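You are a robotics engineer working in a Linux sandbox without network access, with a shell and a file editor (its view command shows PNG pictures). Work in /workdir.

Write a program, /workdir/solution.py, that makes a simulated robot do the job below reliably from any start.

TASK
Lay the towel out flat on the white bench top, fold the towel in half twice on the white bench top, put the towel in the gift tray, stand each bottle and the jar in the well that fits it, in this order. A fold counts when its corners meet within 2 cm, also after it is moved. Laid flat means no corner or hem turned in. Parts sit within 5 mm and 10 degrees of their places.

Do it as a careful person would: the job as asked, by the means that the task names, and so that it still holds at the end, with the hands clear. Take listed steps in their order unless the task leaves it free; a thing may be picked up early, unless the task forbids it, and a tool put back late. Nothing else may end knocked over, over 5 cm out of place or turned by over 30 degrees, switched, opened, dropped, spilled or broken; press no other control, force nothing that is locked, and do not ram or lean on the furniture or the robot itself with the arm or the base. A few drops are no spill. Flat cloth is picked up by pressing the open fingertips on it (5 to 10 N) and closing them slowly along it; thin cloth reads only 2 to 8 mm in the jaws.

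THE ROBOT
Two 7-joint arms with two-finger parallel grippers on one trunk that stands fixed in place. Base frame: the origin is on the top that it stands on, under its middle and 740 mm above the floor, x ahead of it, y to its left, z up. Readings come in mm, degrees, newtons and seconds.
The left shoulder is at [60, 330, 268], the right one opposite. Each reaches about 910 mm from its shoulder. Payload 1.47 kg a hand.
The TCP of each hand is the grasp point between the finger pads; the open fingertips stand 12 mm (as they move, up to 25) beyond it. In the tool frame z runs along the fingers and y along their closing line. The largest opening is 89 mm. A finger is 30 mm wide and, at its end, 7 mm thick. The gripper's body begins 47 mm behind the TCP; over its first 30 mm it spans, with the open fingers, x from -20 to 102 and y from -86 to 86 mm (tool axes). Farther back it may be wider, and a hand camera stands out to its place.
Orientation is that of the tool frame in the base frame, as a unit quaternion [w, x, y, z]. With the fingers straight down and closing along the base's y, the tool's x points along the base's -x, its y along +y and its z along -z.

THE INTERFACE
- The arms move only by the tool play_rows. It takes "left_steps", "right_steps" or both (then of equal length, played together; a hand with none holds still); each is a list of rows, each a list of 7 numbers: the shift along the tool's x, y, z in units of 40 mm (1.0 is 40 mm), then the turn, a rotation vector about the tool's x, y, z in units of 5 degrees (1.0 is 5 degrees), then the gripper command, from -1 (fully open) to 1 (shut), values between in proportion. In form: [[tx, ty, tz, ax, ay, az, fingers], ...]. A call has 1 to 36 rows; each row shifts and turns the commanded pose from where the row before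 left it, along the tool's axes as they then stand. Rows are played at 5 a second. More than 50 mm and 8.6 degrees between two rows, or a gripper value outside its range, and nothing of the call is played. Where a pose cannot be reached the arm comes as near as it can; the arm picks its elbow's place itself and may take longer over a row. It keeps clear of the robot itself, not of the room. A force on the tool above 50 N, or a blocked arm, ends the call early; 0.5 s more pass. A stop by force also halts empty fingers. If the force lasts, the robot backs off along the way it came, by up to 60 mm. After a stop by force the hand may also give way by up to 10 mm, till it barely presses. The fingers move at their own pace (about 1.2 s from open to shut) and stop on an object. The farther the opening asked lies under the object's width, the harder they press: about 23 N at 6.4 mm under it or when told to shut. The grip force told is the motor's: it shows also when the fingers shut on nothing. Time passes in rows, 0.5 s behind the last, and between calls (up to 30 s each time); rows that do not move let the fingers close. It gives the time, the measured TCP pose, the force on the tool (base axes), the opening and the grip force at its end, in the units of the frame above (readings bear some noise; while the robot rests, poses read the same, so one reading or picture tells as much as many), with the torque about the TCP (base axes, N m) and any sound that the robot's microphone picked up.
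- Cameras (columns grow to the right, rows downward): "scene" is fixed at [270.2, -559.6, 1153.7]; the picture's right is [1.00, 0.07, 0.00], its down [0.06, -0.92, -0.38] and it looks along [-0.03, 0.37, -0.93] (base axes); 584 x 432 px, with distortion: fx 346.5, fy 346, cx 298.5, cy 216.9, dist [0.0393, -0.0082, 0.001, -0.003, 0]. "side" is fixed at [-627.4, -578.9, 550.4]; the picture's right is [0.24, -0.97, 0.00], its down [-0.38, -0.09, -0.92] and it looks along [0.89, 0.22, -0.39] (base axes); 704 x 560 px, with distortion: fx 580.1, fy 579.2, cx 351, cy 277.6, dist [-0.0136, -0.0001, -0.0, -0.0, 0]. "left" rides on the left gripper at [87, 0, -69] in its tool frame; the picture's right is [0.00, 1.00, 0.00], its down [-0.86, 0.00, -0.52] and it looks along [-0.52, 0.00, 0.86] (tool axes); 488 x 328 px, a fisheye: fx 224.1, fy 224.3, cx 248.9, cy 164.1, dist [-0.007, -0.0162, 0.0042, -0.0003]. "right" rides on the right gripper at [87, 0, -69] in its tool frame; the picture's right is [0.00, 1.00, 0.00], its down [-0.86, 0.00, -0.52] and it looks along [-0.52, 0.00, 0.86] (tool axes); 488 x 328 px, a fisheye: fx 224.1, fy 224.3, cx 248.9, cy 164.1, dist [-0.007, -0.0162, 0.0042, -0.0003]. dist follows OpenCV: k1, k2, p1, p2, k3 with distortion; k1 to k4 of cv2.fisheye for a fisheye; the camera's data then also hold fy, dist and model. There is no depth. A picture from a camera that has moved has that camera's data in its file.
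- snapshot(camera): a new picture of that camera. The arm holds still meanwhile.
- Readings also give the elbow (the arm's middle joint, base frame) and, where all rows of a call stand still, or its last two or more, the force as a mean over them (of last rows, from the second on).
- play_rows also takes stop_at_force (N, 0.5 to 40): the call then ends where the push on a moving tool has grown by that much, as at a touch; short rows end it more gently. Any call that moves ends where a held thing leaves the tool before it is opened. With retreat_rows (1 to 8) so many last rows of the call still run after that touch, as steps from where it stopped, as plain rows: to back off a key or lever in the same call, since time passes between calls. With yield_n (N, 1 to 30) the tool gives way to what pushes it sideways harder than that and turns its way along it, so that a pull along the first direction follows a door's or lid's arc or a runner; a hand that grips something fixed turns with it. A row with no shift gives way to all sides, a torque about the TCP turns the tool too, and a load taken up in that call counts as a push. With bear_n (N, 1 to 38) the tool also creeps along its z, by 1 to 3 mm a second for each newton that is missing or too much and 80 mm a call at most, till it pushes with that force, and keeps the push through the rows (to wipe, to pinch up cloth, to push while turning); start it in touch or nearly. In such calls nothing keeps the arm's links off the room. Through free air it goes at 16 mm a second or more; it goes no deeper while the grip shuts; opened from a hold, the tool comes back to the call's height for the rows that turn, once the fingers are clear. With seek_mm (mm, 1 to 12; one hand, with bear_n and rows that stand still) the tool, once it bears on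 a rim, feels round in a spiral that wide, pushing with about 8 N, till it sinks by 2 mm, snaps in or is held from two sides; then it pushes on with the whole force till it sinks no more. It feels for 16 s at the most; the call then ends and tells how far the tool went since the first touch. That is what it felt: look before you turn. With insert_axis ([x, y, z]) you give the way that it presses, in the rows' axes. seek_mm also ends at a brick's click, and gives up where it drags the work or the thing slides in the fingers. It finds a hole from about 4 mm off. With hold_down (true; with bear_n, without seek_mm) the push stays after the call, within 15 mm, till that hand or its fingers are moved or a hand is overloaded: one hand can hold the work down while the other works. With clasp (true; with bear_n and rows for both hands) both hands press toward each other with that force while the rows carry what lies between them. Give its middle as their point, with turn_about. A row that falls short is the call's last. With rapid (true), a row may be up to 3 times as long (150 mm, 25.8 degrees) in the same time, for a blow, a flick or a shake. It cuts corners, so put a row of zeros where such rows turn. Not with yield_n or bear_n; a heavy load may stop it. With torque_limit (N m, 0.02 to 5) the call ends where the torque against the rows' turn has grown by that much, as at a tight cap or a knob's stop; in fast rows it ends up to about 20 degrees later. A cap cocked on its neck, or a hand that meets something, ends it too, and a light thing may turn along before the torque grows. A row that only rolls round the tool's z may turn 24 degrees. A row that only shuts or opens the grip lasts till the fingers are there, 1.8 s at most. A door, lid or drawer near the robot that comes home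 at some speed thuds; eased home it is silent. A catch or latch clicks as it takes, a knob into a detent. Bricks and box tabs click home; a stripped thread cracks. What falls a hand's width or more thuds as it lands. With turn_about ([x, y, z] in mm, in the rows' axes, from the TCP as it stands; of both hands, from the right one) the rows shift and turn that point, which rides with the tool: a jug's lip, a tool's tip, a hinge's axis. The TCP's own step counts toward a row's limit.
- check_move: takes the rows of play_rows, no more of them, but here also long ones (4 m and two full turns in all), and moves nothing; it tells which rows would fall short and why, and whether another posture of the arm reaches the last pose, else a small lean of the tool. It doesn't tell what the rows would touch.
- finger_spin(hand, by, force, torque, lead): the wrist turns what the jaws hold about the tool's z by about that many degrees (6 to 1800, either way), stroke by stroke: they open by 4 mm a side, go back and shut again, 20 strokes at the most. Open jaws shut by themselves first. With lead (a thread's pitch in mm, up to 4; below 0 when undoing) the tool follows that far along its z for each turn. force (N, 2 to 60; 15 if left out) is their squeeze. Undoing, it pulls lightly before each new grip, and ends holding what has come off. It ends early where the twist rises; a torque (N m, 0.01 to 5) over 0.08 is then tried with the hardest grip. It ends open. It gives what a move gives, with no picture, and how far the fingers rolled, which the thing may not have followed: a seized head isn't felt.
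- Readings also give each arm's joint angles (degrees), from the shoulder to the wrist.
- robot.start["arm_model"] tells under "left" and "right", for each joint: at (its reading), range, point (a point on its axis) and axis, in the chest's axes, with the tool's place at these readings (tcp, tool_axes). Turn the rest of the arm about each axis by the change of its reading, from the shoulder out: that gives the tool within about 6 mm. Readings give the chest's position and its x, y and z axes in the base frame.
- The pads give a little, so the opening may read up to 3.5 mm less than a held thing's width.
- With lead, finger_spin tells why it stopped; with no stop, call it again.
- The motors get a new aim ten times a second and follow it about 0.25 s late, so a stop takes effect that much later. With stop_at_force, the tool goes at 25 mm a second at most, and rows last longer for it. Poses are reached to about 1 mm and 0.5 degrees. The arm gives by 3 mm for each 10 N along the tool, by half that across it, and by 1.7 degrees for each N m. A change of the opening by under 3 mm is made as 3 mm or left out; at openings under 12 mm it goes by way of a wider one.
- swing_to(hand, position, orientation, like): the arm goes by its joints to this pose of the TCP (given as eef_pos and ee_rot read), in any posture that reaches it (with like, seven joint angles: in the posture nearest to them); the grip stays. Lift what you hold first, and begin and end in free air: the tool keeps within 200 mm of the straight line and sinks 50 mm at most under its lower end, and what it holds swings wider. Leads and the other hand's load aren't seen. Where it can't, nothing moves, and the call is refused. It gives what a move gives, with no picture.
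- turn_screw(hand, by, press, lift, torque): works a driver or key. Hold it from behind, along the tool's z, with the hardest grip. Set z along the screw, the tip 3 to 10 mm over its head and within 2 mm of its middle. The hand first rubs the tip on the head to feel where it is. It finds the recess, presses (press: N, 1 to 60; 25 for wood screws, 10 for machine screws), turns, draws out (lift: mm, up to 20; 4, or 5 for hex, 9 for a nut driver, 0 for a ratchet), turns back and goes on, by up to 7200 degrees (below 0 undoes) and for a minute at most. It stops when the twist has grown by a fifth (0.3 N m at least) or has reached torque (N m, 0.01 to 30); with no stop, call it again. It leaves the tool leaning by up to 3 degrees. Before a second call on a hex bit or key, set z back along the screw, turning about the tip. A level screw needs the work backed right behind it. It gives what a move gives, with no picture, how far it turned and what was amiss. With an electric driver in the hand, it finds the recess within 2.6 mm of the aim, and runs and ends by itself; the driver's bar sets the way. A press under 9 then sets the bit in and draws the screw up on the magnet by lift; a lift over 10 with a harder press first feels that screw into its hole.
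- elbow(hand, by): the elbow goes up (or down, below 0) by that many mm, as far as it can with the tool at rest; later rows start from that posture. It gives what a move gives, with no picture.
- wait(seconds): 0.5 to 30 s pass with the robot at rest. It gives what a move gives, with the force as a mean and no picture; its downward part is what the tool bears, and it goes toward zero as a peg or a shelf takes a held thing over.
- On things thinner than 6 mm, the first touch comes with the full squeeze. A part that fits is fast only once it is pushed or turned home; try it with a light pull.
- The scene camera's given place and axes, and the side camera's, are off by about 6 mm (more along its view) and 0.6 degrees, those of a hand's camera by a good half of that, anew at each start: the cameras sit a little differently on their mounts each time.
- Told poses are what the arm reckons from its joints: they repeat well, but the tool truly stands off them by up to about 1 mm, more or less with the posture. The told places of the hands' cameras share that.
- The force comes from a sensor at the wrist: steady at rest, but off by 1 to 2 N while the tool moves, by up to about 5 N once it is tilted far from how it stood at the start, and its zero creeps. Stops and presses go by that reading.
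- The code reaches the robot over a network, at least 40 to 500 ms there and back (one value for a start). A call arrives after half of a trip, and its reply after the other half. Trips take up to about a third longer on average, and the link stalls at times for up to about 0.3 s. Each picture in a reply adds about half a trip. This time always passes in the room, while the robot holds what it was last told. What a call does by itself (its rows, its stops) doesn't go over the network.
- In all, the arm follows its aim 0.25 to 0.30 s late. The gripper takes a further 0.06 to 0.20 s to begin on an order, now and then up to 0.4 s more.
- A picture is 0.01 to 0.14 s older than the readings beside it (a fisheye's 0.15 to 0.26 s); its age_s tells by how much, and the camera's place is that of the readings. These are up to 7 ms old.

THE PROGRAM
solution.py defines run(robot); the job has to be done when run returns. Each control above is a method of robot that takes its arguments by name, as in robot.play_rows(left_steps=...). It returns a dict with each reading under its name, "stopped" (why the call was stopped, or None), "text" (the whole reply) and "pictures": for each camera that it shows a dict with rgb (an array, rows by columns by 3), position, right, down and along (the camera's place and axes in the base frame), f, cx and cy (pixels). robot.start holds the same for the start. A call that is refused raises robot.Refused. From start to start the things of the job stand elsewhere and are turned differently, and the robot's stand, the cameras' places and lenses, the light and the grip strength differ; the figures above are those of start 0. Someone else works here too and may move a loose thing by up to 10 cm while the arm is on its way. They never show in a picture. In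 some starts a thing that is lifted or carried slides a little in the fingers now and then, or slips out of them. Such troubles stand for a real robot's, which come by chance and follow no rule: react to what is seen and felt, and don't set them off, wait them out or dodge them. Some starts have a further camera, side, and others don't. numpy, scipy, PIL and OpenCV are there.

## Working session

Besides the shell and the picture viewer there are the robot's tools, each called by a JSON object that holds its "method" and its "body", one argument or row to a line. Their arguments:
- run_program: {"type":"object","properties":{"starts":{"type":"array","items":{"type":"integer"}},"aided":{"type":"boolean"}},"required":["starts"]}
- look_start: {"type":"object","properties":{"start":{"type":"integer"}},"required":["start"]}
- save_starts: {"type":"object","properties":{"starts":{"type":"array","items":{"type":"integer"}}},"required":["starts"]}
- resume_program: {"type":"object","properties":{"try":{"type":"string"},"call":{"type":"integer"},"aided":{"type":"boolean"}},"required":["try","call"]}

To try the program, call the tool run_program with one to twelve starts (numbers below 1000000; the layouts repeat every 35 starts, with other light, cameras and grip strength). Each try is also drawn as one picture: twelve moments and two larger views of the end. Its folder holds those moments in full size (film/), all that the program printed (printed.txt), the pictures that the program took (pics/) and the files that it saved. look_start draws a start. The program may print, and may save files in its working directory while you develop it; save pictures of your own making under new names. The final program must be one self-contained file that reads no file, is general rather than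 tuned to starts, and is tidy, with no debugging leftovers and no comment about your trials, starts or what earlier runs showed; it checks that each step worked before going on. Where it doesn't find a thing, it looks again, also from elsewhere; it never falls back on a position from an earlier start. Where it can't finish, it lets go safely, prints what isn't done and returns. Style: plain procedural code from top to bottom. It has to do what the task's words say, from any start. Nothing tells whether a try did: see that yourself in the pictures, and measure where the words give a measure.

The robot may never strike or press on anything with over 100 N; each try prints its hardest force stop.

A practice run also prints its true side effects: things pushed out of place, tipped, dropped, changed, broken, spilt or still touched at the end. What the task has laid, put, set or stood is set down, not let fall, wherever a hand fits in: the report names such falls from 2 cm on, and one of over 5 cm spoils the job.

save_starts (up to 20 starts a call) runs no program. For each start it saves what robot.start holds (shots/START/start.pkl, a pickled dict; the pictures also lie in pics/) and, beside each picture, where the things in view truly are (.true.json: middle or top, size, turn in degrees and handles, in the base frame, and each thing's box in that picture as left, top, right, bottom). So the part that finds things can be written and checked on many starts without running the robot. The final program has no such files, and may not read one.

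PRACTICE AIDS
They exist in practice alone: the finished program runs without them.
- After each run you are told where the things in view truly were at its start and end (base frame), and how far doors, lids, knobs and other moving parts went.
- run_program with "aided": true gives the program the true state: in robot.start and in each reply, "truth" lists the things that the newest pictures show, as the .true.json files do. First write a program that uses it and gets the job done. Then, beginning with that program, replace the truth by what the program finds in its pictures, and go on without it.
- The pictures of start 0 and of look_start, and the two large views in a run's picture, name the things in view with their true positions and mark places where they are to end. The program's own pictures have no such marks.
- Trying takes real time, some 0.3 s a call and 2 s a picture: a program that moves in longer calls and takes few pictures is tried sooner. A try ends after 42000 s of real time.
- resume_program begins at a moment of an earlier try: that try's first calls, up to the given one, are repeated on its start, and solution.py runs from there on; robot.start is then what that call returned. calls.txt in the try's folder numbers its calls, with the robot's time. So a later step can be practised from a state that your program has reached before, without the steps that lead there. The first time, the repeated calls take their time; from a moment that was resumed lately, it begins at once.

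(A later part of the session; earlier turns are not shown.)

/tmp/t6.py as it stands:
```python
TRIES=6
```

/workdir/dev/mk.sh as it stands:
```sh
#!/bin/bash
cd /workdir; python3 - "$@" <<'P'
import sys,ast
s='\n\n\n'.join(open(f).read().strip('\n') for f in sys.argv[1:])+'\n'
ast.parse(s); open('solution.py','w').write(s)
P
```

```bash
cd /workdir && cat src/p0_head.py src/p1_motion.py
```

```text
"""Lay a towel out flat, fold it twice, put it in the gift tray and stand two bottles and a jar in their wells.

Lengths are in mm and angles in degrees, in the base frame. A hand's pose is (x, y, z, yaw, pitch, roll): with pitch and
roll at zero the fingers point down and the tool's x, the side of its camera, points along yaw.
"""
import itertools

import cv2
import numpy as np
from scipy.ndimage import gaussian_filter1d, maximum_filter1d, median_filter
from scipy.optimize import least_squares
from scipy.spatial.distance import pdist
from scipy.spatial.transform import Rotation

HANDS = ("left", "right")
SIDE = {"left": 1, "right": -1}
SHOULDER = {"left": np.array([60.0, 330.0, 268.0]), "right": np.array([60.0, -330.0, 268.0])}
CAMERA_ON_TOOL = np.array([87.0, 0.0, -69.0])
WIDEST = 88.8
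SAFE_Z = 170.0      # height of the TCP at which the fingers pass over everything on the bench
# Balls (x, y, z, radius in the tool frame) that enclose the fingers, the body, the wrist and the camera.
HAND_BALLS = np.array([[0, 22, 0, 24], [0, -22, 0, 24], [0, 42, -60, 40], [0, -42, -60, 40], [0, 0, -115, 56],
                       [0, 0, -175, 52], [0, 0, -245, 62], [87, 0, -69, 33], [62, 0, -112, 25]], float)

BENCH_SIZE = (800.0, 1280.0)
BENCH_FROM_TRAY = (-40.0, 350.0)
BACK_WALL, END_WALL = 420.0, -860.0     # from the bench's middle to the walls behind it and at its right end
TRAY_SHAPE = (350.0, 205.0, 1.0)
TRAY_HEIGHT, TRAY_FLOOR = 26.0, 5.0
TRAY_SIDE, RIM_INSIDE = 102.5, 96.5     # across the tray, from its middle to its rim's outer and inner faces
BAY_ALONG, BAY_END = -32.0, 105.0       # along the tray, from its middle to the towel bay's middle and far end
WELLS_ALONG, WELL_PLAY = 140.0, 2.0
# Shapes are (length, width, corner radius). The skirt is the cap's height and colour its colour; shade is that of
# the body and its label; grip is the height at which the TCP takes the container.
CONTAINERS = {
    "conditioner bottle": {"body": (32, 32, 16), "cap": (24, 24, 12), "height": 88, "skirt": 16, "grip": 56,
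                           "colour": "teal", "shade": "olive or teal"},
    "jar": {"body": (46, 46, 23), "cap": (46, 46, 23), "height": 46, "skirt": 12, "grip": 49,
            "colour": "teal", "shade": "cream"},
    "shampoo bottle": {"body": (38, 26, 3), "cap": (36, 24, 9), "height": 102, "skirt": 18, "grip": 74,
                       "colour": "purple", "shade": "black or purple"}}
TOWEL_LONG, TOWEL_SHORT = 440.0, 272.0
TOWEL_DIAGONAL = float(np.hypot(TOWEL_LONG, TOWEL_SHORT))

# What the program knows so far: the robot, its newest readings, the openings asked for and the places found.
known = {}


class Trouble(Exception):
    """A step that cannot be done."""


# ---------------------------------------------------------------- plane geometry

def wrap(angle):
    return (angle + 180) % 360 - 180


def unit(v):
    return v / (np.linalg.norm(v) + 1e-9)


def heading(v):
    return float(np.degrees(np.arctan2(v[1], v[0])))


def direction(angle):
    return np.array([np.cos(np.radians(angle)), np.sin(np.radians(angle))])


def to_base(frame, along, across):
    """A point given in a frame (x, y, angle), in the base frame."""
    return np.asarray(frame[:2]) + np.multiply.outer(along, direction(frame[2])) \
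        + np.multiply.outer(across, direction(frame[2] + 90))


def to_frame(frame, points):
    d = np.asarray(points)[..., :2] - frame[:2]
    return d @ direction(frame[2]), d @ direction(frame[2] + 90)


# ---------------------------------------------------------------- moving the arms

def tool_axes(angles):
    yaw, pitch, roll = np.moveaxis(np.asarray(angles, float), -1, 0)
    return Rotation.from_euler("ZYX", np.stack([yaw, -pitch, roll + 180], -1), degrees=True).as_matrix()


def bearing(hand, point):
    return heading(np.asarray(point[:2]) - SHOULDER[hand][:2])


def unwound(hand, point, yaw):
    """The value of this yaw that the wrist reaches without passing its end stop."""
    return bearing(hand, point) + wrap(yaw - bearing(hand, point))


def pose_of(hand):
    reading = known["reading"]
    w, x, y, z = reading[hand + "_ee_rot"]
    yaw, pitch, roll = Rotation.from_quat([x, y, z, w]).as_euler("ZYX", degrees=True)
    point = reading[hand + "_eef_pos"]
    by_joints = bearing(hand, point) + SIDE[hand] * reading[hand + "_joint angles"][6]
    return np.array([*point, by_joints + wrap(yaw - by_joints), -pitch, wrap(roll - 180)])


def gap_of(hand):
    return known["reading"][hand + "_finger_gap"]


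def force_on(hand):
    reading = known["reading"]
    return np.array(reading.get(hand + "_mean force", reading[hand + "_contact_force"]))


def pose(point, z, yaw, pitch=0.0, roll=0.0):
    return np.array([point[0], point[1], z, yaw, pitch, roll], float)


def at_height(p, z):
    return np.array([p[0], p[1], z, *p[3:]])


def raised(hand, p, z):
    """A pose raised to at least this height. An arm that is almost stretched is drawn in as it rises."""
    out, rise = p[:2] - SHOULDER[hand][:2], max(z - p[2], 0)
    return pose(p[:2] - np.clip(np.linalg.norm(out) - 680, 0, rise / 3) * unit(out), p[2] + rise, *p[3:])


def balls_at(poses):
    poses = np.atleast_2d(poses)
    return poses[:, None, :3] + np.einsum("nij,bj->nbi", tool_axes(poses[:, 3:]), HAND_BALLS[:, :3])


def arm_balls(hand, poses):
    """The centres of the hand's balls, followed by four along the forearm with the elbow up."""
    balls = balls_at(poses)
    wrist = balls[:, 6] - SHOULDER[hand]
    outward = wrist * [1, 1, 0] / np.linalg.norm(wrist[:, :2], axis=1, keepdims=True)
    wrist = wrist - 76 * outward
    length = np.linalg.norm(wrist, axis=1, keepdims=True)
    rise = np.arcsin(wrist[:, 2:] / length) + np.arccos(np.clip((length - 34670 / length) / 595, -1, 1))
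    elbow = 298 * (np.cos(rise) * outward + np.sin(rise) * [0, 0, 1])
    forearm = SHOULDER[hand] + elbow[:, None] + np.linspace(0, 1, 4)[:, None] * (wrist - elbow)[:, None]
    return np.concatenate([balls, forearm], axis=1)


def hand_clearance(left_poses, right_poses):
    radii = np.concatenate([HAND_BALLS[:, 3], np.full(4, 62.0)])
    between = arm_balls("left", left_poses)[:, :, None] - arm_balls("right", right_poses)[:, None]
    return (np.linalg.norm(between, axis=-1) - radii[:, None] - radii).min()


def reach_margin(hand, poses):
    """How far these poses are inside the arm's reach and the wrist's range.

    Fingers that point away from the shoulder swing the elbow aside, and there is less room for that toward the mast.
    """
    poses = np.atleast_2d(poses)
    fingers = tool_axes(poses[:, 3:])[:, :, 2]
    flange = poses[:, :3] - 246.6 * fingers - SHOULDER[hand]
    along = (flange * fingers).sum(1)
    wrist = np.hypot(along, np.linalg.norm(flange - along[:, None] * fingers, axis=1) - 76)
    outward = np.degrees(np.arctan2(flange[:, 1], flange[:, 0]))
    away, aside = ((fingers[:, :2] * direction(outward + turn).T).sum(1) for turn in (0, -90 * SIDE[hand]))
    return min((645 - wrist).min(), 3 * (wrist - 134).min(), (np.hypot(flange[:, 0], flange[:, 1]) - 140).min(),
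               3 * (168 - abs(poses[:, 3] - outward)).min(), 300 * (0.35 + np.clip(aside, 0, 0.3) - away).min())


def wall_distance(points):
    """How far points are from the nearer of the walls behind the bench and at its right end, once these are known."""
    if "bench" not in known:
        return np.full(np.shape(points)[:-1], np.inf)
    along, across = to_frame(known["bench"], points)
    return np.minimum(BACK_WALL - along, across - END_WALL)


def forearm_room(hand, joints, axes):
    """How far an elbow and a wrist are from the walls. Their housings stand out along their axes, to the outer side."""
    return wall_distance(np.stack([joints, joints + SIDE[hand] * axes * [[100], [45]]])).min() - 65


def forearm_margin(hand, arm):
    """How much room an arm, given by its balls, has to spare between its forearm and the walls with the elbow up."""
    axis = np.cross([0, 0, 1], arm[:, 6:7] - SHOULDER[hand])
    return forearm_room(hand, arm[:, [-4, -1]], axis / np.linalg.norm(axis, axis=-1, keepdims=True)) - 15


def room_margin(hand, poses):
    """How far the hand stays from the mast, the two arms' columns and the walls, and the forearm from the walls."""
    arm, radii = arm_balls(hand, poses), HAND_BALLS[:, 3]
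    balls = arm[:, :len(radii)]
    before_mast = np.maximum(balls[..., 0] - np.where(balls[..., 2] < 150, 80, 35), 0)
    margins = [np.hypot(before_mast, balls[..., 1]) - 33 - radii, wall_distance(balls) - radii,
               forearm_margin(hand, arm)]
    for column in HANDS:
        thickness = np.where(balls[..., 2] < 130, 65, 75 if column == hand else 115)
        margins.append(np.linalg.norm(balls[..., :2] - SHOULDER[column][:2], axis=-1) - thickness - radii)
    return min(margin.min() for margin in margins)


def in_rows(ways, step=45.0, turn=8.0):
    """Cut each hand's list of poses into rows of limited length; the hands pass their poses together."""
    count = max(len(way) for way in ways.values())
    ways = {hand: list(way) + [way[-1]] * (count - len(way)) for hand, way in ways.items()}
    rows = {hand: [] for hand in ways}
    for k in range(1, count):
        legs = {hand: way[k] - way[k - 1] for hand, way in ways.items()}
        n = max(int(np.ceil(max(np.linalg.norm(leg[:3]) / step, np.linalg.norm(leg[3:]) / turn, 1)))
                for leg in legs.values())
        for hand, leg in legs.items():
            rows[hand] += [ways[hand][k - 1] + leg * (i + 1) / n for i in range(n)]
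    return {hand: np.array(r) for hand, r in rows.items()}


def with_start(start, ways):
    return {hand: [start[hand], *way] for hand, way in ways.items()}


def way_margin(ways):
    """The least margin along planned ways: to the limits of reach, to the room and to the other hand, parked or not.

    The hands are taken to come down to the ways' first poses and to rise from their last.
    """
    rows = in_rows({hand: [raised(hand, way[0], SAFE_Z)] * 2 + [*way, raised(hand, way[-1], SAFE_Z)]
                    for hand, way in ways.items()}, 60, 15)
    margin = min(min(reach_margin(hand, r), room_margin(hand, r)) for hand, r in rows.items())
    return min(margin, hand_clearance(*(rows[hand] if hand in rows else parked(hand) for hand in HANDS)) - 15)


def as_steps(hand, poses, gaps):
    poses = np.vstack([pose_of(hand), poses])
    axes = tool_axes(poses[:, 3:])
    shifts = np.einsum("nji,nj->ni", axes[:-1], np.diff(poses[:, :3], axis=0)) / 40
    turns = Rotation.from_matrix(axes[:-1].transpose(0, 2, 1) @ axes[1:]).as_rotvec(degrees=True) / 5
    return np.column_stack([shifts, turns, np.clip(1 - 2 * np.asarray(gaps) / WIDEST, -1, 1)]).tolist()


def reachable(hand, poses):
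    """Whether the robot itself finds that the hand can go through these poses from where it is."""
    rows = in_rows({hand: [pose_of(hand), *poses]}, 200, 40)[hand]
    steps = as_steps(hand, rows, np.full(len(rows), known["gap"][hand]))
    return "every row is in reach" in known["robot"].check_move(**{hand + "_steps": steps})["text"]


def play(rows, gaps=None, **options):
    """Play up to 36 poses for each hand, with an opening for each. Returns why it stopped early, or None."""
    count = len(next(iter(rows.values())))
    left, right = (rows.get(hand, pose_of(hand)) for hand in HANDS)
    if hand_clearance(left, right) < min(5, hand_clearance(pose_of("left"), pose_of("right")) - 2):
        raise Trouble("the hands would meet")
    gaps = {hand: np.broadcast_to((gaps or {}).get(hand, known["gap"][hand]), count) for hand in rows}
    steps = {hand + "_steps": as_steps(hand, rows[hand], gaps[hand]) for hand in rows}
    known["reading"] = known["robot"].play_rows(**steps, **options)
    known["gap"].update({hand: g[-1] for hand, g in gaps.items()})
    fell_short = "out of reach" in known["reading"]["text"]
    return known["reading"]["stopped"] or ("a pose was out of reach" if fell_short else None)


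def let_slip(stopped):
    return stopped is not None and "left the tool" in stopped


def joint_axes(hand, angles):
    """A point on each joint's axis and the axis's direction, at these joint angles."""
    model = known["arms"][hand]
    points, axes = np.add(model["point"], [0, 0, SHOULDER[hand][2]]), np.array(model["axis"])
    for k, change in enumerate(np.subtract(angles, model["at"])):
        turn = cv2.Rodrigues(np.radians(change) * axes[k])[0]
        points[k:], axes[k:] = points[k] + (points[k:] - points[k]) @ turn.T, axes[k:] @ turn.T
    return points, axes


def jacobian(points, axes, tcp):
    return np.hstack([np.cross(axes, tcp - points), axes]).T


def swivelled(hand, by):
    """The joint angles after they have changed by this much in all to swing the elbow aside, with the tool at rest."""
    angles = np.array(known["reading"][hand + "_joint angles"])
    for _ in range(4):
        idle = np.linalg.svd(jacobian(*joint_axes(hand, angles), pose_of(hand)[:3]))[2][-1]
        angles = angles + by / 4 * np.sign(idle[2]) * idle
    return angles


def forearm_room_along(hand, angles, rows):
    """The forearm's room now and its least up to each row, if the joints follow the rows with the least motion."""
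    poses = np.vstack([pose_of(hand), rows])
    poses = np.insert(poses, range(1, len(poses)), (poses[1:] + poses[:-1]) / 2, axis=0)
    tool, rooms = tool_axes(poses[:, 3:]), []
    turns = Rotation.from_matrix(tool[1:] @ tool[:-1].transpose(0, 2, 1)).as_rotvec()
    for p, motion in zip(poses, [*np.hstack([np.diff(poses[:, :3], axis=0), turns]), np.zeros(6)]):
        points, axes = joint_axes(hand, angles)
        rooms.append(forearm_room(hand, points[[3, 5]], axes[[3, 5]]))
        angles = angles + np.degrees(np.linalg.pinv(jacobian(points, axes, p[:3])) @ motion)
    return np.minimum.accumulate(rooms)[::2]


def take_posture(hand, angles):
    """Change to the posture nearest to these joint angles that leaves the tool where it is, if the robot can."""
    reading = known["reading"]
    try:
        known["reading"] = known["robot"].swing_to(
            hand=hand, position=list(reading[hand + "_eef_pos"]), orientation=list(reading[hand + "_ee_rot"]),
            like=list(map(float, angles)))
    except known["robot"].Refused:
        pass


def rows_clear_of_walls(hand, rows):
    """Swing the elbow away from the walls as far as these rows need. Returns how many of them can then be played."""
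    if wall_distance(SHOULDER[hand]) > 420 and wall_distance(balls_at([pose_of(hand), *rows])).min() > 170:
        return len(rows)
    for swings_left in range(5, -1, -1):
        postures = [swivelled(hand, by) for by in (0, -25, 25)]
        rooms = np.array([forearm_room_along(hand, angles, rows) for angles in postures])
        best = (np.clip(rooms, -20, 25).sum(1) - [0, 3, 3]).argmax()
        if best == 0 or not swings_left:
            break
        take_posture(hand, postures[best])
    count = (rooms[0, 1:] > min(12, rooms[0, 0] - 1)).sum()
    if not count:
        raise Trouble("a forearm would meet the wall")
    return count


def elbow_swing(hand, rows):
    """For an arm that ends near its column, how much turning has moved its elbow by each row."""
    poses = np.vstack([pose_of(hand), rows])
    turning = abs(np.diff(poses[:, 3])) + abs(np.diff([bearing(hand, p) for p in poses]))
    return np.cumsum(turning) * (np.linalg.norm(rows[-1, :2] - SHOULDER[hand][:2]) < 270)


def swung_aside(hand):
    """Whether an arm's elbow has swung far aside, though the walls leave room for it to be raised."""
    third_joint = known["reading"][hand + "_joint angles"][2]
    return abs(third_joint) > 28 and forearm_margin(hand, arm_balls(hand, pose_of(hand))) > 10


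def move(ways, gaps=None, step=45.0, **options):
    """Move each hand in straight lines through its list of poses. Returns why it stopped early, or None."""
    rows = in_rows({hand: [pose_of(hand), *way] for hand, way in ways.items()}, step)
    while len(next(iter(rows.values()))):
        swings = {hand: elbow_swing(hand, r)[:36] for hand, r in rows.items()}
        count = max(1, min((swing < 60).sum() for swing in swings.values()))
        for hand, r in rows.items():
            count = rows_clear_of_walls(hand, r[:count])
        stopped = play({hand: r[:count] for hand, r in rows.items()}, gaps, **options)
        if stopped:
            return stopped
        for hand in rows:
            if swings[hand][count - 1] > 15 and swung_aside(hand) and pose_of(hand)[2] > 120:
                known["reading"] = known["robot"].elbow(hand=hand, by=200)
        rows = {hand: r[count:] for hand, r in rows.items()}
    return None


def go(ways, gaps=None, step=45.0):
    """Move through free air to the end, even if the fingers feel something leave them."""
    stopped = move(ways, gaps, step)
    for _ in range(3):
        if let_slip(stopped):
            stopped = move({hand: rest_of(way, pose_of(hand)) for hand, way in ways.items()}, gaps, step)
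    if stopped:
        raise Trouble("an arm was stopped: " + stopped)


def rest_of(way, now):
    """The poses of a way that still lie ahead."""
    for k in range(1, len(way)):
        a, b = way[k - 1][:3], way[k][:3]
        if np.linalg.norm(now[:3] - a) + np.linalg.norm(b - now[:3]) < np.linalg.norm(b - a) + 3:
            return way[k:]
    return way


def set_fingers(gaps, rows=3):
    play({hand: np.tile(pose_of(hand), (rows, 1)) for hand in gaps},
         {hand: np.linspace(known["gap"][hand], gap, rows + 1)[1:] for hand, gap in gaps.items()})


def kept_clear(hand, p):
    """A pose, moved away from the arm's own column and from the wall behind the bench if it is too near to them."""
    from_column = np.linalg.norm(balls_at(p)[0, :, :2] - SHOULDER[hand][:2], axis=1) - HAND_BALLS[:, 3]
    p = pose(p[:2] + max(85 - from_column.min(), 0) * direction(bearing(hand, p)), *p[2:])
    if "bench" not in known:
        return p
    excess = (to_frame(known["bench"], balls_at(p))[0] + HAND_BALLS[:, 3]).max() - BACK_WALL + 10
    return pose(p[:2] - max(excess, 0) * direction(known["bench"][2]), *p[2:])


def way_between(hand, start, goal, height):
    """Up to a safe height, across, clear of the arm's own column and of the wall, and down to the goal."""
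    if np.allclose(start, goal, atol=3):
        return [goal]
    column = SHOULDER[hand][:2]
    first, last = raised(hand, start, height), raised(hand, goal, height)
    middle = (first + last) / 2
    least = min(300, (np.linalg.norm(first[:2] - column) + np.linalg.norm(last[:2] - column)) / 2 + 40)
    if np.linalg.norm(middle[:2] - column) < least - 45:
        middle[:2] = column + least * direction((bearing(hand, first) + bearing(hand, last)) / 2)
    straight = [*np.linspace(first, middle, 5)[1:], *np.linspace(middle, last, 5)[1:-1]]
    bent = [kept_clear(hand, p) for p in straight]
    return [first, *([middle] if np.allclose(straight, bent) else bent), last, goal]


def parked(hand):
    """A pose as far out to the hand's own side as the walls allow, or close in and high while these are not known."""
    if hand not in known["places"]:
        spots = (45, 290, 380, 0), (20, 260, 380, -20), (0, 215, 510, -75), (-25, 230, 510, -75)
        poses = [pose(SHOULDER[hand][:2] + radius * direction(turn * SIDE[hand]), z, yaw * SIDE[hand])
                 for turn, radius, z, yaw in spots]
        if "bench" not in known:
            return poses[-1]
        known["places"][hand] = max(poses, key=lambda p: min(room_margin(hand, p), 15))
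    return known["places"][hand]


def unwind(hand):
    """Bring an empty arm whose first and third joints have wound up against each other back to its plain posture."""
    if not swung_aside(hand):
        return
    if pose_of(hand)[2] < 220:
        go({hand: [at_height(pose_of(hand), 230)]})
    joints, outward = known["reading"][hand + "_joint angles"], bearing(hand, pose_of(hand))
    take_posture(hand, [-SIDE[hand] * outward, joints[1] * np.cos(np.radians(joints[2])), 0, joints[3], 0, joints[5],
                        SIDE[hand] * (pose_of(hand)[3] - outward)])


def make_room(wanted):
    """Part the hands, step by step, until both can rise and keep this clearance. A low hand is the last to give way."""
    def room(poses):
        return hand_clearance(*(np.linspace(poses[hand], raised(hand, poses[hand], SAFE_Z), 4) for hand in HANDS))

    def gain(hand, p):
        astray = min(reach_margin(hand, p), room_margin(hand, p), 0)
        return (room({**now, hand: p}) - room(now)) * (1 if p[2] > 100 else 0.2) + astray

    for _ in range(8):
        now = {hand: pose_of(hand) for hand in HANDS}
        if room(now) < wanted:
            shifts = itertools.product((-30, 0, 30), (-30, 0, 30), (0, 30))
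            steps = [(hand, now[hand] + [*shift, 0, 0, 0]) for shift in shifts for hand in HANDS]
            hand, p = max(steps, key=lambda step: gain(*step))
            go({hand: [p]})


def best_route(goals, height):
    """The hands' clearance and the legs of a route to their goals, or else aside, on which they keep apart."""
    start = {hand: pose_of(hand) for hand in HANDS}
    end = {hand: goals.get(hand, parked(hand)) for hand in HANDS}
    stops = [dict(zip(HANDS, pair)) for pair in itertools.product(*((end[h], parked(h), start[h]) for h in HANDS))]
    needed = min(15, *(hand_clearance(stop["left"], stop["right"]) - 1 for stop in (start, end)))
    best = (-np.inf, None)
    for between in itertools.chain(*(itertools.permutations(stops[1:-1], n) for n in range(3))):
        route = [start, *between, end]
        legs = [{hand: way_between(hand, a[hand], b[hand], height) for hand in HANDS} for a, b in zip(route, route[1:])]
        clearance = min(hand_clearance(*in_rows(with_start(a, leg)).values()) for a, leg in zip(route, legs))
        best = max(best, (clearance, legs), key=lambda entry: entry[0])
        if best[0] >= needed:
            break
    return best


def travel(goals, gaps=None, height=SAFE_Z):
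    """Bring the hands to their goals, or else aside, over everything on the bench and clear of each other."""
    for leg in best_route(goals, height)[1]:
        go(leg, gaps)
```

```bash
cd /workdir && cat dev/hooks.py; cat tools/brief.sh; dev/mk.sh src/p*.py dev/hooks.py /tmp/t6.py; wc -l solution.py
```

```text
# ---- practice-only logging
import pickle, builtins, time as _time
np.set_printoptions(suppress=True,linewidth=220,precision=1)
LOG=open('log.txt','w'); OBS=[]; T0=_time.time(); JL=open('joints.txt','w')
def log(*a): builtins.print(*a,file=LOG,flush=True)
def truth(name,r=None):
    for t in (r or known['last']).get('truth',[]):
        if t['name']==name: return t
def brief(h): return '%s %s gap %.1f/%.0fN F%s'%(h[0],np.round(pose_of(h)[:4]).astype(int).tolist(),gap_of(h),known['reading'][h+'_finger_force'],np.round(force_on(h)).astype(int).tolist())
def now(): return '[c%d %.0fs]'%(known.get('calls',0),known['reading']['time'])
class Counted:
    def __init__(s,r): s.r=r; s.start=r.start; s.Refused=r.Refused
    def __getattr__(s,n):
        f=getattr(s.r,n)
        def g(**k):
            known['calls']=known.get('calls',0)+1; out=f(**k); known['last']=out if n not in ('swing_to','elbow') else known.get('last',out)
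            if 'right_joint angles' in out: builtins.print(known['calls'],n[:5],'%.0fs'%out['time'],'real %.0f'%(_time.time()-T0),*[(h[0],np.int32(out[h+'_eef_pos']).tolist(),np.int32(out[h+'_joint angles']).tolist()) for h in HANDS],'wall',[int(min(999,room_at(h,out[h+'_joint angles']))) for h in HANDS],file=JL,flush=True)
            if out.get('stopped') and 'as much as was asked' not in out['stopped']: log('   STOP',now(),out['stopped'][:150])
            for l in out['text'].split('\n'):
                if ':' not in l and l not in ('taken','') and n!='check_move': log('   NOTE',now(),l[:150])
            if 'short' in out['text'] and n!='check_move': log('   SHORT',now(),[l for l in out['text'].split('\n') if 'short' in l][0][:200])
            return out
        return g
def record(cam,name,tag,**more):
    OBS.append(dict(cam=cam,truth=truth('towel'),all=known['last'].get('truth'),tag=tag,name=name,call=known.get('calls',0),poses={h:pose_of(h) for h in HANDS},**more))
    with open('obs.pkl','ab') as f: pickle.dump(OBS[-1],f)
def tw():
    t=truth('towel'); return t and (np.int32(t['own_corners']).tolist(),t['lies_open'],t['top_z'])
def wrap_fn(name,after):
    if name not in globals(): return
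    f=globals()[name]
    def g(*a,**k):
        out=f(*a,**k); after(out,*a,**k); return out
    globals()[name]=g
def _look(out,*a,**k):
    record(out['picture'],'hand','top',centre=out['centre'])
    log(now(),'#%d look'%(len(OBS)-1),'area %.2f'%(out['area']/TOWEL_LONG/TOWEL_SHORT),out['whole'],tw())
wrap_fn('look_at_towel',_look)
def _pinch(out,grips,*a,**k):
    log(now(),' pinch',out,*[brief(h) for h in grips])
    with open('grips.pkl','ab') as f: pickle.dump((len(OBS)-1,grips),f)
wrap_fn('pinch',_pinch)
wrap_fn('pull_taut',lambda out,*a,**k: log(now(),' span %.0f'%out,*[brief(h) for h in HANDS]))
def _lg(hands,*a,**k):
    log(now(),' let_go',*[brief(h) for h in hands]); return _let_go(hands,*a,**k)
_let_go=let_go; let_go=_lg
def shot(c,tag):
    cam=picture(c); record(cam,c,tag); log(now(),'#%d'%(len(OBS)-1),tag,tw()); return cam
def begin_aided(robot):
    robot=Counted(robot); r=robot.start
    known.update(robot=robot,reading=r,last=r,gap={h:(r[h+'_finger_gap'] if r[h+'_finger_gap']>15 else 0) for h in HANDS},places={},mount={})
    b=truth('white bench top'); known['bench']=np.array([*b['top'][:2],b['yaw']+90])
    known['tray']=np.array([*to_base(known['bench'],40,-350),b['yaw']+90])
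def begin_plain(robot):
    robot=Counted(robot); r=robot.start
    known.update(robot=robot,reading=r,last=r,gap={h:(r[h+'_finger_gap'] if r[h+'_finger_gap']>15 else 0) for h in HANDS},places={},mount={},missed=[],containers={})
TN={"shampoo bottle":'small shampoo bottle',"conditioner bottle":'round conditioner bottle',"jar":'small mask jar'}
def tpos(name):
    t=truth(TN.get(name,name)); return t and (t['centre'],t['yaw'],t['tilt'])
def f1(v): return None if v is None else np.round(np.asarray(v,float),1).tolist()
wrap_fn('look_at_tray',lambda out,*a,**k: log(now(),'tray',f1(known['tray']),tpos('gift tray')))
wrap_fn('calibrate_right_camera',lambda out,*a,**k: log(now(),'mount',np.round(known['mount']['right'],2).tolist(),f1(out[:,:2])))
wrap_fn('look_at_container',lambda out,name,*a,**k: (record(lastpic(),'right','cont',what=name),log(now(),'look',name,out and (f1(out['frame']),out['floor'],out['lying'],f1(out.get('lean',0))),tpos(name))))
wrap_fn('take_container',lambda out,name,*a,**k: log(now(),'take',name,out and (f1(out['grip']),f1(out['width']),out['seat'],'m',f1(out['margin']),'ahead',f1(out['ahead'])),brief('right')))
wrap_fn('seat_container',lambda out,name,*a,**k: log(now(),'seat',name,out,brief('right')))
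wrap_fn('set_aside',lambda out,name,plan: log(now(),'ASIDE',name,f1(plan['spare']),tpos(name)))
wrap_fn('draw_from_tray',lambda out,name: log(now(),'DRAW',name,tpos(name)))
wrap_fn('look_at_well',lambda out,name,*a,**k: log(now(),'well',name,out,f1(well_of(name)),tpos(name)))
wrap_fn('reachable',lambda out,*a,**k: out or log(now(),'NOT reachable',known['last']['text'][:300].replace('\n',' ')))
_set_fingers=set_fingers
def set_fingers(gaps,rows=3):
    if known.get('verbose'): log(now(),'  fingers',*[brief(h) for h in gaps],'z %.1f'%pose_of('right')[2])
    return _set_fingers(gaps,rows)
def guarded(f):
    try: f()
    except Exception:
        import traceback; log(now(),traceback.format_exc()[-900:])
def tcorners():
    t=truth('towel')
    if not t: return None
    c=np.array(t['own_corners']); al,ac=to_frame(known['tray'],c); return np.round(np.column_stack([al,ac,c[:,2]])).astype(int).tolist()
def tspread():
    t=truth('towel')
    if not t: return None
    c=np.array(t['own_corners'])[:,:2]; return round(np.linalg.norm(c[:,None]-c,axis=-1).max())
def _even(out,o):
    if len(o):
        w=[np.ptp(o[abs(o[:,1]-s)<3,0]) for s in o[:,1].max()-np.arange(20,300,20) if (abs(o[:,1]-s)<3).any()]
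        log(now(),'strip',out,'len %.0f w %.0f..%.0f'%(np.ptp(o[:,1]),min(w),max(w)),tcorners())
wrap_fn('strip_is_even',_even)
wrap_fn('look_from_right',lambda out,point,*a: record(lastpic(),'hand','top',centre=np.array(point)))
wrap_fn('plan_first_fold',lambda out,*a: log(now(),'plan1',out and (f1(out[0]['frame']),f1(list(out[0]['yaws'].values())),out[0]['splay'],f1(to_frame(known['tray'],out[1]['right'][-1]))),tcorners()))
wrap_fn('end_on_rim',lambda out,*a: log(now(),'end',f1(out),f1(known['tray']),tcorners()))
wrap_fn('press_and_slide',lambda out,a,*r: log(now(),' slide',f1(a[-1]-a[0]),tcorners(),tspread()))
wrap_fn('take_end',lambda out,*a: log(now(),'take_end',out,brief('right'),tcorners()))
wrap_fn('plan_landing',lambda out,*a: log(now(),'landing',f1(out)))
wrap_fn('fold_second',lambda out,*a: log(now(),'FOLD2',tcorners(),tspread()))
wrap_fn('gather',lambda out,*a: log(now(),'gather',out,brief('right'),tcorners(),tspread()))
wrap_fn('draw_into_tray',lambda out,*a: log(now(),'CARRY',out,tcorners(),tspread()))
def _packet(out,point,toward,z,*a):
    pic=lastpic(); record(pic,'hand','top',centre=np.array(point)); t=towel_in(pic,point,330,z); tt=truth('towel')
    if t: r=cv2.minAreaRect(t['outline'].astype(np.float32)); log(now(),'packet',out is not None,f1(to_frame(known['tray'],t['centre'])),f1(sorted(r[1])),'fill %.2f'%(t['area']/np.prod(r[1])),None if out is None else f1(out[2]),'true',tt and f1(to_frame(known['tray'],np.array(tt['centre']))),tspread())
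wrap_fn('look_at_packet',_packet)
def lastpic(): return known['pic']
wrap_fn('picture',lambda out,*a: known.update(pic=out))
wrap_fn('survey',lambda out: open('known.txt','w').write(repr(dict(tray=known['tray'].tolist(),bench=known['bench'].tolist(),mount=known['mount']['right'].tolist(),wells={k:[float(x) for x in v] for k,v in known['wells'].items()}))))
def restore(robot,K):
    begin_plain(robot); known.update(tray=np.array(K['tray']),bench=np.array(K['bench']),mount={'right':np.array(K['mount'])},wells=K['wells']); open('known.txt','w').write(repr(K))
def _stag(out,pic,packet,z):
    record(lastpic(),'right','corner',packet=packet,z=z,tray=known['tray']); log(now(),'#%d stagger'%(len(OBS)-1),f1(out),prel(packet))
def prel(packet):
    t=truth('towel')
    if not t: return None
    c=np.array(t['own_corners']); c=c[np.argsort(c[:,2])]; a,b=to_frame(packet,c); return [[round(a[k]-a[0]),round(b[k]-b[0]),round(c[k,2])] for k in range(4)],tspread()
wrap_fn('stagger_in',_stag)
wrap_fn('pack_towel',lambda out: log(now(),'PACK',out,tspread()))
wrap_fn('fetch',lambda out,*a: log(now(),'fetch'))
wrap_fn('clear_hands',lambda out: log(now(),'clear_hands'))
_see=see_through
def see_through(step,tries):
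    def logged():
        try: return step()
        except Exception:
            import traceback; log(now(),traceback.format_exc()[-700:]); raise
    return _see(logged,min(tries,known.get('tries',TRIES)))
TRIES=1
_run=run
def run(robot):
    robot=Counted(robot)
    guarded(lambda: _run(robot))
wrap_fn('unwind',lambda out,h: abs(known['reading'][h+'_joint angles'][2])>=30 and log(now(),'STILL WOUND',h,known['reading'][h+'_joint angles']))

wrap_fn('landing_way',lambda out,*a: sys._getframe(2).f_code.co_name=='fold_second' and (record(lastpic(),'hand','top',centre=to_base(known['tray'],a[0],a[1]-60)),log(now(),'aim',f1(a),tcorners())))
import sys
wrap_fn('cap_depth',lambda out,pic,name: log(now(),'capd',name,out))
_cap_in=cap_in
def cap_in(pic,name,near,*a,**k):
    out=_cap_in(pic,name,near,*a,**k)
    if sys._getframe(1).f_code.co_name=='stands_upright': log(now(),'parallax',name,None if out is None else '%.1f'%np.linalg.norm(out[:2]-near))
    return out

def room_at(h,q):
    a,b=joint_axes(h,q); return forearm_room(h,a[[3,5]],b[[3,5]])
_tp=take_posture
def take_posture(hand,angles):
    b=known['reading']; _tp(hand,angles); q=known['reading'][hand+'_joint angles']
    if sys._getframe(1).f_code.co_name!='unwind': log(now(),'  SWIVEL',brief(hand),np.int32(b[hand+'_joint angles'][:3]),'->',np.int32(q[:3]),'err %.0f'%abs(np.subtract(q,angles)).max(),'room %.0f->%.0f'%(room_at(hand,b[hand+'_joint angles']),room_at(hand,q)),'%.1fs'%(known['reading']['time']-b['time']))
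#!/bin/bash
cd /workdir; for d in runs/$1_*; do echo "== $d spreads $(grep -c 'look area' $d/log.txt) wall $(grep -o "wall \[.*\]" $d/joints.txt | tr -d 'wal[],' | awk 'BEGIN{a=999}{if($1<a)a=$1;if($2<a)a=$2}END{print a}')"; grep -E "stagger|False|Trouble|Error|STOP|SHORT|ASIDE|DRAW|fetch|end None|WOUND|NOT reach" $d/log.txt | grep -vE "look area|raise Trouble" | sed 's/np.float64//g; s/, /,/g; s/; the commanded.*//; s/stopped in //' | cut -c1-${W:-130}; done
2260 solution.py
```

{"method": "run_program", "body": {
  "starts": [419,429,441,433,454,422],
  "aided": true
}}

```text
start 419: the program ran to its end; ended at 540 s after 267 calls; force stops 0; side effects: none; picture: runs/127_start419/film.png
truly, at the start (base frame, mm): towel middle [137.0, 114.0, 20.0], its own corners [[198.0, 91.0, 3.0], [144.0, 203.0, 4.0], [-9.0, 67.0, 3.0], [240.0, 44.0, 23.0]], 27% lying open; white bench top top [262.0, -92.0, 0.0], turned -45.0 degrees; tray top [515.0, -334.0, 5.0], turned -45.0 degrees; round conditioner bottle middle [623.0, -504.0, 44.0], turned 139.0 degrees; small shampoo bottle middle [737.0, -365.0, 51.0], turned -10.0 degrees; small mask jar middle [381.0, -573.0, 23.0], turned -168.0 degrees; gift tray middle [537.0, -311.0, 13.0], turned -45.0 degrees
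truly, at the end (base frame, mm): towel middle [512.0, -333.0, 16.0], its own corners [[543.0, -215.0, 17.0], [537.0, -212.0, 12.0], [534.0, -221.0, 27.0], [546.0, -212.0, 23.0]], 26% lying open; white bench top top [262.0, -92.0, 0.0], turned -45.0 degrees; tray top [515.0, -330.0, 5.0], turned -46.0 degrees; round conditioner bottle middle [591.0, -162.0, 49.0], turned 109.0 degrees; small shampoo bottle middle [634.0, -205.0, 56.0], turned -46.0 degrees; small mask jar middle [682.0, -257.0, 28.0], turned -155.0 degrees

start 429: the program ran to its end; ended at 835 s after 331 calls; force stops 0; side effects: none; picture: runs/127_start429/film.png
truly, at the start (base frame, mm): towel middle [199.0, 30.0, 19.0], its own corners [[236.0, -47.0, 3.0], [250.0, 94.0, 3.0], [53.0, 80.0, 4.0], [234.0, -90.0, 17.0]], 29% lying open; white bench top top [332.0, -163.0, 0.0], turned -45.0 degrees; tray top [585.0, -405.0, 5.0], turned -45.0 degrees; round conditioner bottle middle [701.0, -589.0, 44.0], turned -147.0 degrees; small shampoo bottle middle [752.0, -510.0, 51.0], turned -60.0 degrees; small mask jar middle [515.0, -670.0, 23.0], turned 40.0 degrees
truly, at the end (base frame, mm): towel middle [586.0, -406.0, 17.0], its own corners [[604.0, -298.0, 27.0], [613.0, -284.0, 17.0], [605.0, -283.0, 13.0], [601.0, -285.0, 8.0]], 26% lying open; white bench top top [332.0, -163.0, 0.0], turned -45.0 degrees; tray top [585.0, -405.0, 5.0], turned -45.0 degrees; round conditioner bottle middle [660.0, -236.0, 49.0], turned 169.0 degrees; small shampoo bottle middle [703.0, -279.0, 56.0], turned -45.0 degrees; small mask jar middle [752.0, -328.0, 28.0], turned 175.0 degrees

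start 441: the program ran to its end; ended at 668 s after 337 calls; force stops 0; side effects: none; picture: runs/127_start441/film.png
truly, at the start (base frame, mm): towel middle [179.0, 54.0, 20.0], its own corners [[190.0, -4.0, 3.0], [268.0, 86.0, 4.0], [72.0, 144.0, 3.0], [147.0, -74.0, 6.0]], 31% lying open; white bench top top [220.0, -150.0, 0.0], turned -90.0 degrees; tray top [228.0, -500.0, 5.0], turned -90.0 degrees; round conditioner bottle middle [352.0, -741.0, 44.0], turned 94.0 degrees; small shampoo bottle middle [8.0, -563.0, 51.0], turned 13.0 degrees; small mask jar middle [274.0, -709.0, 23.0], turned -32.0 degrees
truly, at the end (base frame, mm): towel middle [229.0, -498.0, 17.0], its own corners [[336.0, -438.0, 24.0], [320.0, -437.0, 26.0], [335.0, -435.0, 10.0], [332.0, -437.0, 15.0]], 26% lying open; white bench top top [220.0, -150.0, 0.0], turned -90.0 degrees; tray top [228.0, -499.0, 5.0], turned -91.0 degrees; round conditioner bottle middle [401.0, -438.0, 49.0], turned 109.0 degrees; small shampoo bottle middle [401.0, -497.0, 56.0], turned 89.0 degrees; small mask jar middle [399.0, -569.0, 28.0], turned -63.0 degrees; gift tray middle [260.0, -500.0, 13.0], turned -91.0 degrees

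start 433: the program ran to its end; ended at 977 s after 432 calls; force stops 0; side effects: none; picture: runs/127_start433/film.png
truly, at the start (base frame, mm): towel middle [316.0, 502.0, 22.0], its own corners [[312.0, 445.0, 3.0], [397.0, 529.0, 3.0], [220.0, 607.0, 3.0], [284.0, 377.0, 14.0]], 30% lying open; white bench top top [320.0, 200.0, 0.0], turned -90.0 degrees; tray top [328.0, -150.0, 5.0], turned -90.0 degrees; round conditioner bottle middle [383.0, -334.0, 44.0], turned 79.0 degrees; small shampoo bottle middle [461.0, -300.0, 51.0], turned -140.0 degrees; small mask jar middle [310.0, -337.0, 23.0], turned 162.0 degrees; gift tray middle [360.0, -150.0, 13.0], turned -90.0 degrees
truly, at the end (base frame, mm): towel middle [327.0, -148.0, 17.0], its own corners [[418.0, -85.0, 28.0], [430.0, -83.0, 19.0], [431.0, -86.0, 14.0], [434.0, -82.0, 8.0]], 26% lying open; white bench top top [320.0, 200.0, 0.0], turned -90.0 degrees; tray top [330.0, -149.0, 5.0], turned -90.0 degrees; round conditioner bottle middle [503.0, -82.0, 49.0], turned -7.0 degrees; small shampoo bottle middle [502.0, -143.0, 56.0], turned -88.0 degrees; small mask jar middle [502.0, -213.0, 28.0], turned -137.0 degrees

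start 454: the program ran to its end; ended at 429 s after 212 calls; force stops 0; side effects: none; picture: runs/127_start454/film.png
truly, at the start (base frame, mm): towel middle [137.0, 114.0, 20.0], its own corners [[198.0, 91.0, 3.0], [144.0, 203.0, 4.0], [-9.0, 67.0, 3.0], [240.0, 44.0, 23.0]], 27% lying open; white bench top top [262.0, -92.0, 0.0], turned -45.0 degrees; tray top [515.0, -334.0, 5.0], turned -45.0 degrees; round conditioner bottle middle [623.0, -504.0, 44.0], turned 139.0 degrees; small shampoo bottle middle [737.0, -365.0, 51.0], turned -10.0 degrees; small mask jar middle [381.0, -573.0, 23.0], turned -168.0 degrees
truly, at the end (base frame, mm): towel middle [529.0, -333.0, 17.0], its own corners [[551.0, -211.0, 11.0], [562.0, -213.0, 11.0], [556.0, -215.0, 20.0], [552.0, -224.0, 29.0]], 26% lying open; white bench top top [262.0, -92.0, 0.0], turned -45.0 degrees; tray top [531.0, -332.0, 5.0], turned -45.0 degrees; round conditioner bottle middle [606.0, -163.0, 49.0], turned 109.0 degrees; small shampoo bottle middle [648.0, -205.0, 56.0], turned -46.0 degrees; small mask jar middle [698.0, -254.0, 28.0], turned -167.0 degrees

start 422: the program ran to its end; ended at 851 s after 375 calls; force stops 0; side effects: none; picture: runs/127_start422/film.png
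truly, at the start (base frame, mm): towel middle [279.0, -8.0, 21.0], its own corners [[247.0, -84.0, 3.0], [358.0, 3.0, 3.0], [205.0, 133.0, 3.0], [263.0, -108.0, 41.0]], 28% lying open; white bench top top [270.0, -200.0, 0.0], turned -90.0 degrees; tray top [278.0, -550.0, 5.0], turned -90.0 degrees; round conditioner bottle middle [231.0, -705.0, 44.0], turned 61.0 degrees; small shampoo bottle middle [42.0, -653.0, 51.0], turned -20.0 degrees; small mask jar middle [137.0, -794.0, 23.0], turned 92.0 degrees
truly, at the end (base frame, mm): towel middle [277.0, -546.0, 19.0], its own corners [[383.0, -487.0, 23.0], [372.0, -488.0, 27.0], [382.0, -487.0, 8.0], [380.0, -491.0, 16.0]], 23% lying open; white bench top top [270.0, -200.0, 0.0], turned -90.0 degrees; tray top [281.0, -546.0, 5.0], turned -91.0 degrees; round conditioner bottle middle [456.0, -482.0, 49.0], turned 28.0 degrees; small shampoo bottle middle [454.0, -542.0, 56.0], turned -92.0 degrees; small mask jar middle [452.0, -614.0, 28.0], turned 79.0 degrees; gift tray middle [313.0, -546.0, 13.0], turned -91.0 degrees
```

```bash
cd /workdir; dev/mk.sh src/p*.py; tools/brief.sh 127; for d in runs/127_*; do echo $d; grep -E "NOTE" $d/log.txt | cut -c1-170 | head; grep -c SWIVEL $d/log.txt; cat $d/printed.txt | head -5; done
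```

```text
== runs/127_start419 spreads 5 wall 20
[c135 309s] #10 stagger 6.7 ([[0,0,3],[5,1,8],[13,8,15],[3,8,20]],15)
[c158 366s] #14 stagger 13.7 ([[0,0,12],[1,-6,17],[5,-6,23],[-10,-4,27]],15)
== runs/127_start422 spreads 10 wall 32
[c96 229s] #7 stagger 4.8 ([[0,0,3],[13,-10,7],[14,-2,13],[12,-7,19]],16)
[c120 284s] #11 stagger 20.7 ([[0,0,9],[11,-13,13],[10,-13,20],[5,-20,25]],21)
[c120 284s] PACK False 21
[c131 316s] fetch
[c140 335s]  pinch False r [353,-3,63,19] gap 0.0/18N F[0,0,0]
[c248 612s] #23 stagger 9.3 ([[0,0,3],[1,4,9],[9,12,15],[-2,9,22]],14)
[c280 682s] #28 stagger 10.5 ([[0,0,8],[-1,-3,16],[1,0,22],[-10,-1,27]],11)
== runs/127_start429 spreads 10 wall 21
   STOP [c71 188s] row 1 (left hand): the held thing left the tool
[c72 190s]  pinch False l [202,153,57,-47] gap 0.0/18N F[0,0,0] r [182,-66,56,-3] gap 6.0/5N F[0,0,0]
   STOP [c90 230s] row 4 (left hand): the held thing left the tool
[c107 270s]  pinch False r [430,-128,50,41] gap 0.0/19N F[0,0,0]
[c148 386s] STILL WOUND left [11.6,-1.6,39.5,87.0,-14.1,94.6,90.5]
[c217 598s] #14 stagger 8.2 ([[0,0,3],[4,9,7],[12,8,11],[1,5,22]],14)
[c241 663s] #18 stagger 15.9 ([[0,0,8],[4,-1,13],[9,-8,17],[-7,-11,27]],17)
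== runs/127_start433 spreads 11 wall 31
[c105 264s] #9 stagger 8.7 ([[0,0,3],[-6,7,4],[0,14,13],[-11,10,20]],15)
[c122 306s] #12 stagger 17.3 ([[0,0,8],[-5,-1,14],[-4,-1,20],[-17,-3,25]],17)
[c122 306s] PACK False 17
[c137 338s] fetch
   STOP [c213 559s] row 18 (left hand): the held thing left the tool
[c257 678s] #25 stagger 5.2 ([[0,0,3],[5,4,8],[4,11,12],[-2,7,22]],12)
[c274 718s] #28 stagger 15.8 ([[0,0,8],[-3,-3,14],[-5,0,19],[-16,-3,28]],16)
   STOP [c301 749s] row 8 (right hand): the held thing left the tool
[c303 755s] well conditioner bottle False [500.6,-84.4,90.1] ([349.0,-313.0,16.0],51.0,90)
[c303 755s] seat conditioner bottle False r [574,-17,99,-90] gap 24.0/0N F[0,1,0]
[c323 791s] ASIDE conditioner bottle [580.6,-336.0,32.0,74.3,0.0,0.0] ([575.0,-356.0,16.0],165.0,90)
[c332 802s] STILL WOUND right [14.8,-0.5,-30.3,119.1,16.4,57.7,-80.7]
[c347 833s] ASIDE conditioner bottle [580.6,-336.0,54.0,-105.7,65.0,0.0] ([577.0,-352.0,44.0],84.0,0)
== runs/127_start441 spreads 4 wall 57
[c102 250s] #8 stagger 12.5 ([[0,0,3],[-2,10,9],[9,13,17],[-8,13,20]],17)
[c138 323s] #12 stagger 15.3 ([[0,0,10],[-4,-2,15],[0,-3,24],[-16,-2,26]],16)
   STOP [c165 357s] row 18 (right hand): the held thing left the tool
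[c167 362s] well conditioner bottle False [399.1,-436.2,89.9] ([469.0,-494.0,16.0],-12.0,90)
[c167 362s] seat conditioner bottle False r [473,-370,100,-90] gap 25.2/0N F[0,0,0]
[c190 401s] ASIDE conditioner bottle [479.9,-686.7,74.0,64.6,65.0,0.0] ([485.0,-670.0,44.0],38.0,0)
   STOP [c205 424s] row 3 (right hand): the held thing left the tool
[c207 428s] well conditioner bottle False [399.1,-436.2,89.9] ([480.0,-548.0,16.0],19.0,90)
[c207 428s] seat conditioner bottle False r [474,-370,100,-90] gap 24.4/0N F[0,-1,0]
[c242 490s] ASIDE conditioner bottle [480.3,-281.7,34.0,-98.4,65.0,0.0] ([479.0,-299.0,44.0],18.0,0)
== runs/127_start454 spreads 4 wall 31
[c109 257s] #8 stagger 11.9 ([[0,0,3],[7,-4,5],[4,6,15],[-1,1,23]],10)
[c126 298s] #11 stagger 15.3 ([[0,0,11],[6,-9,11],[1,-8,20],[-9,-11,29]],15)
runs/127_start419
6
runs/127_start422
0
runs/127_start429
7
runs/127_start433
7
runs/127_start441
0
runs/127_start454
1
```

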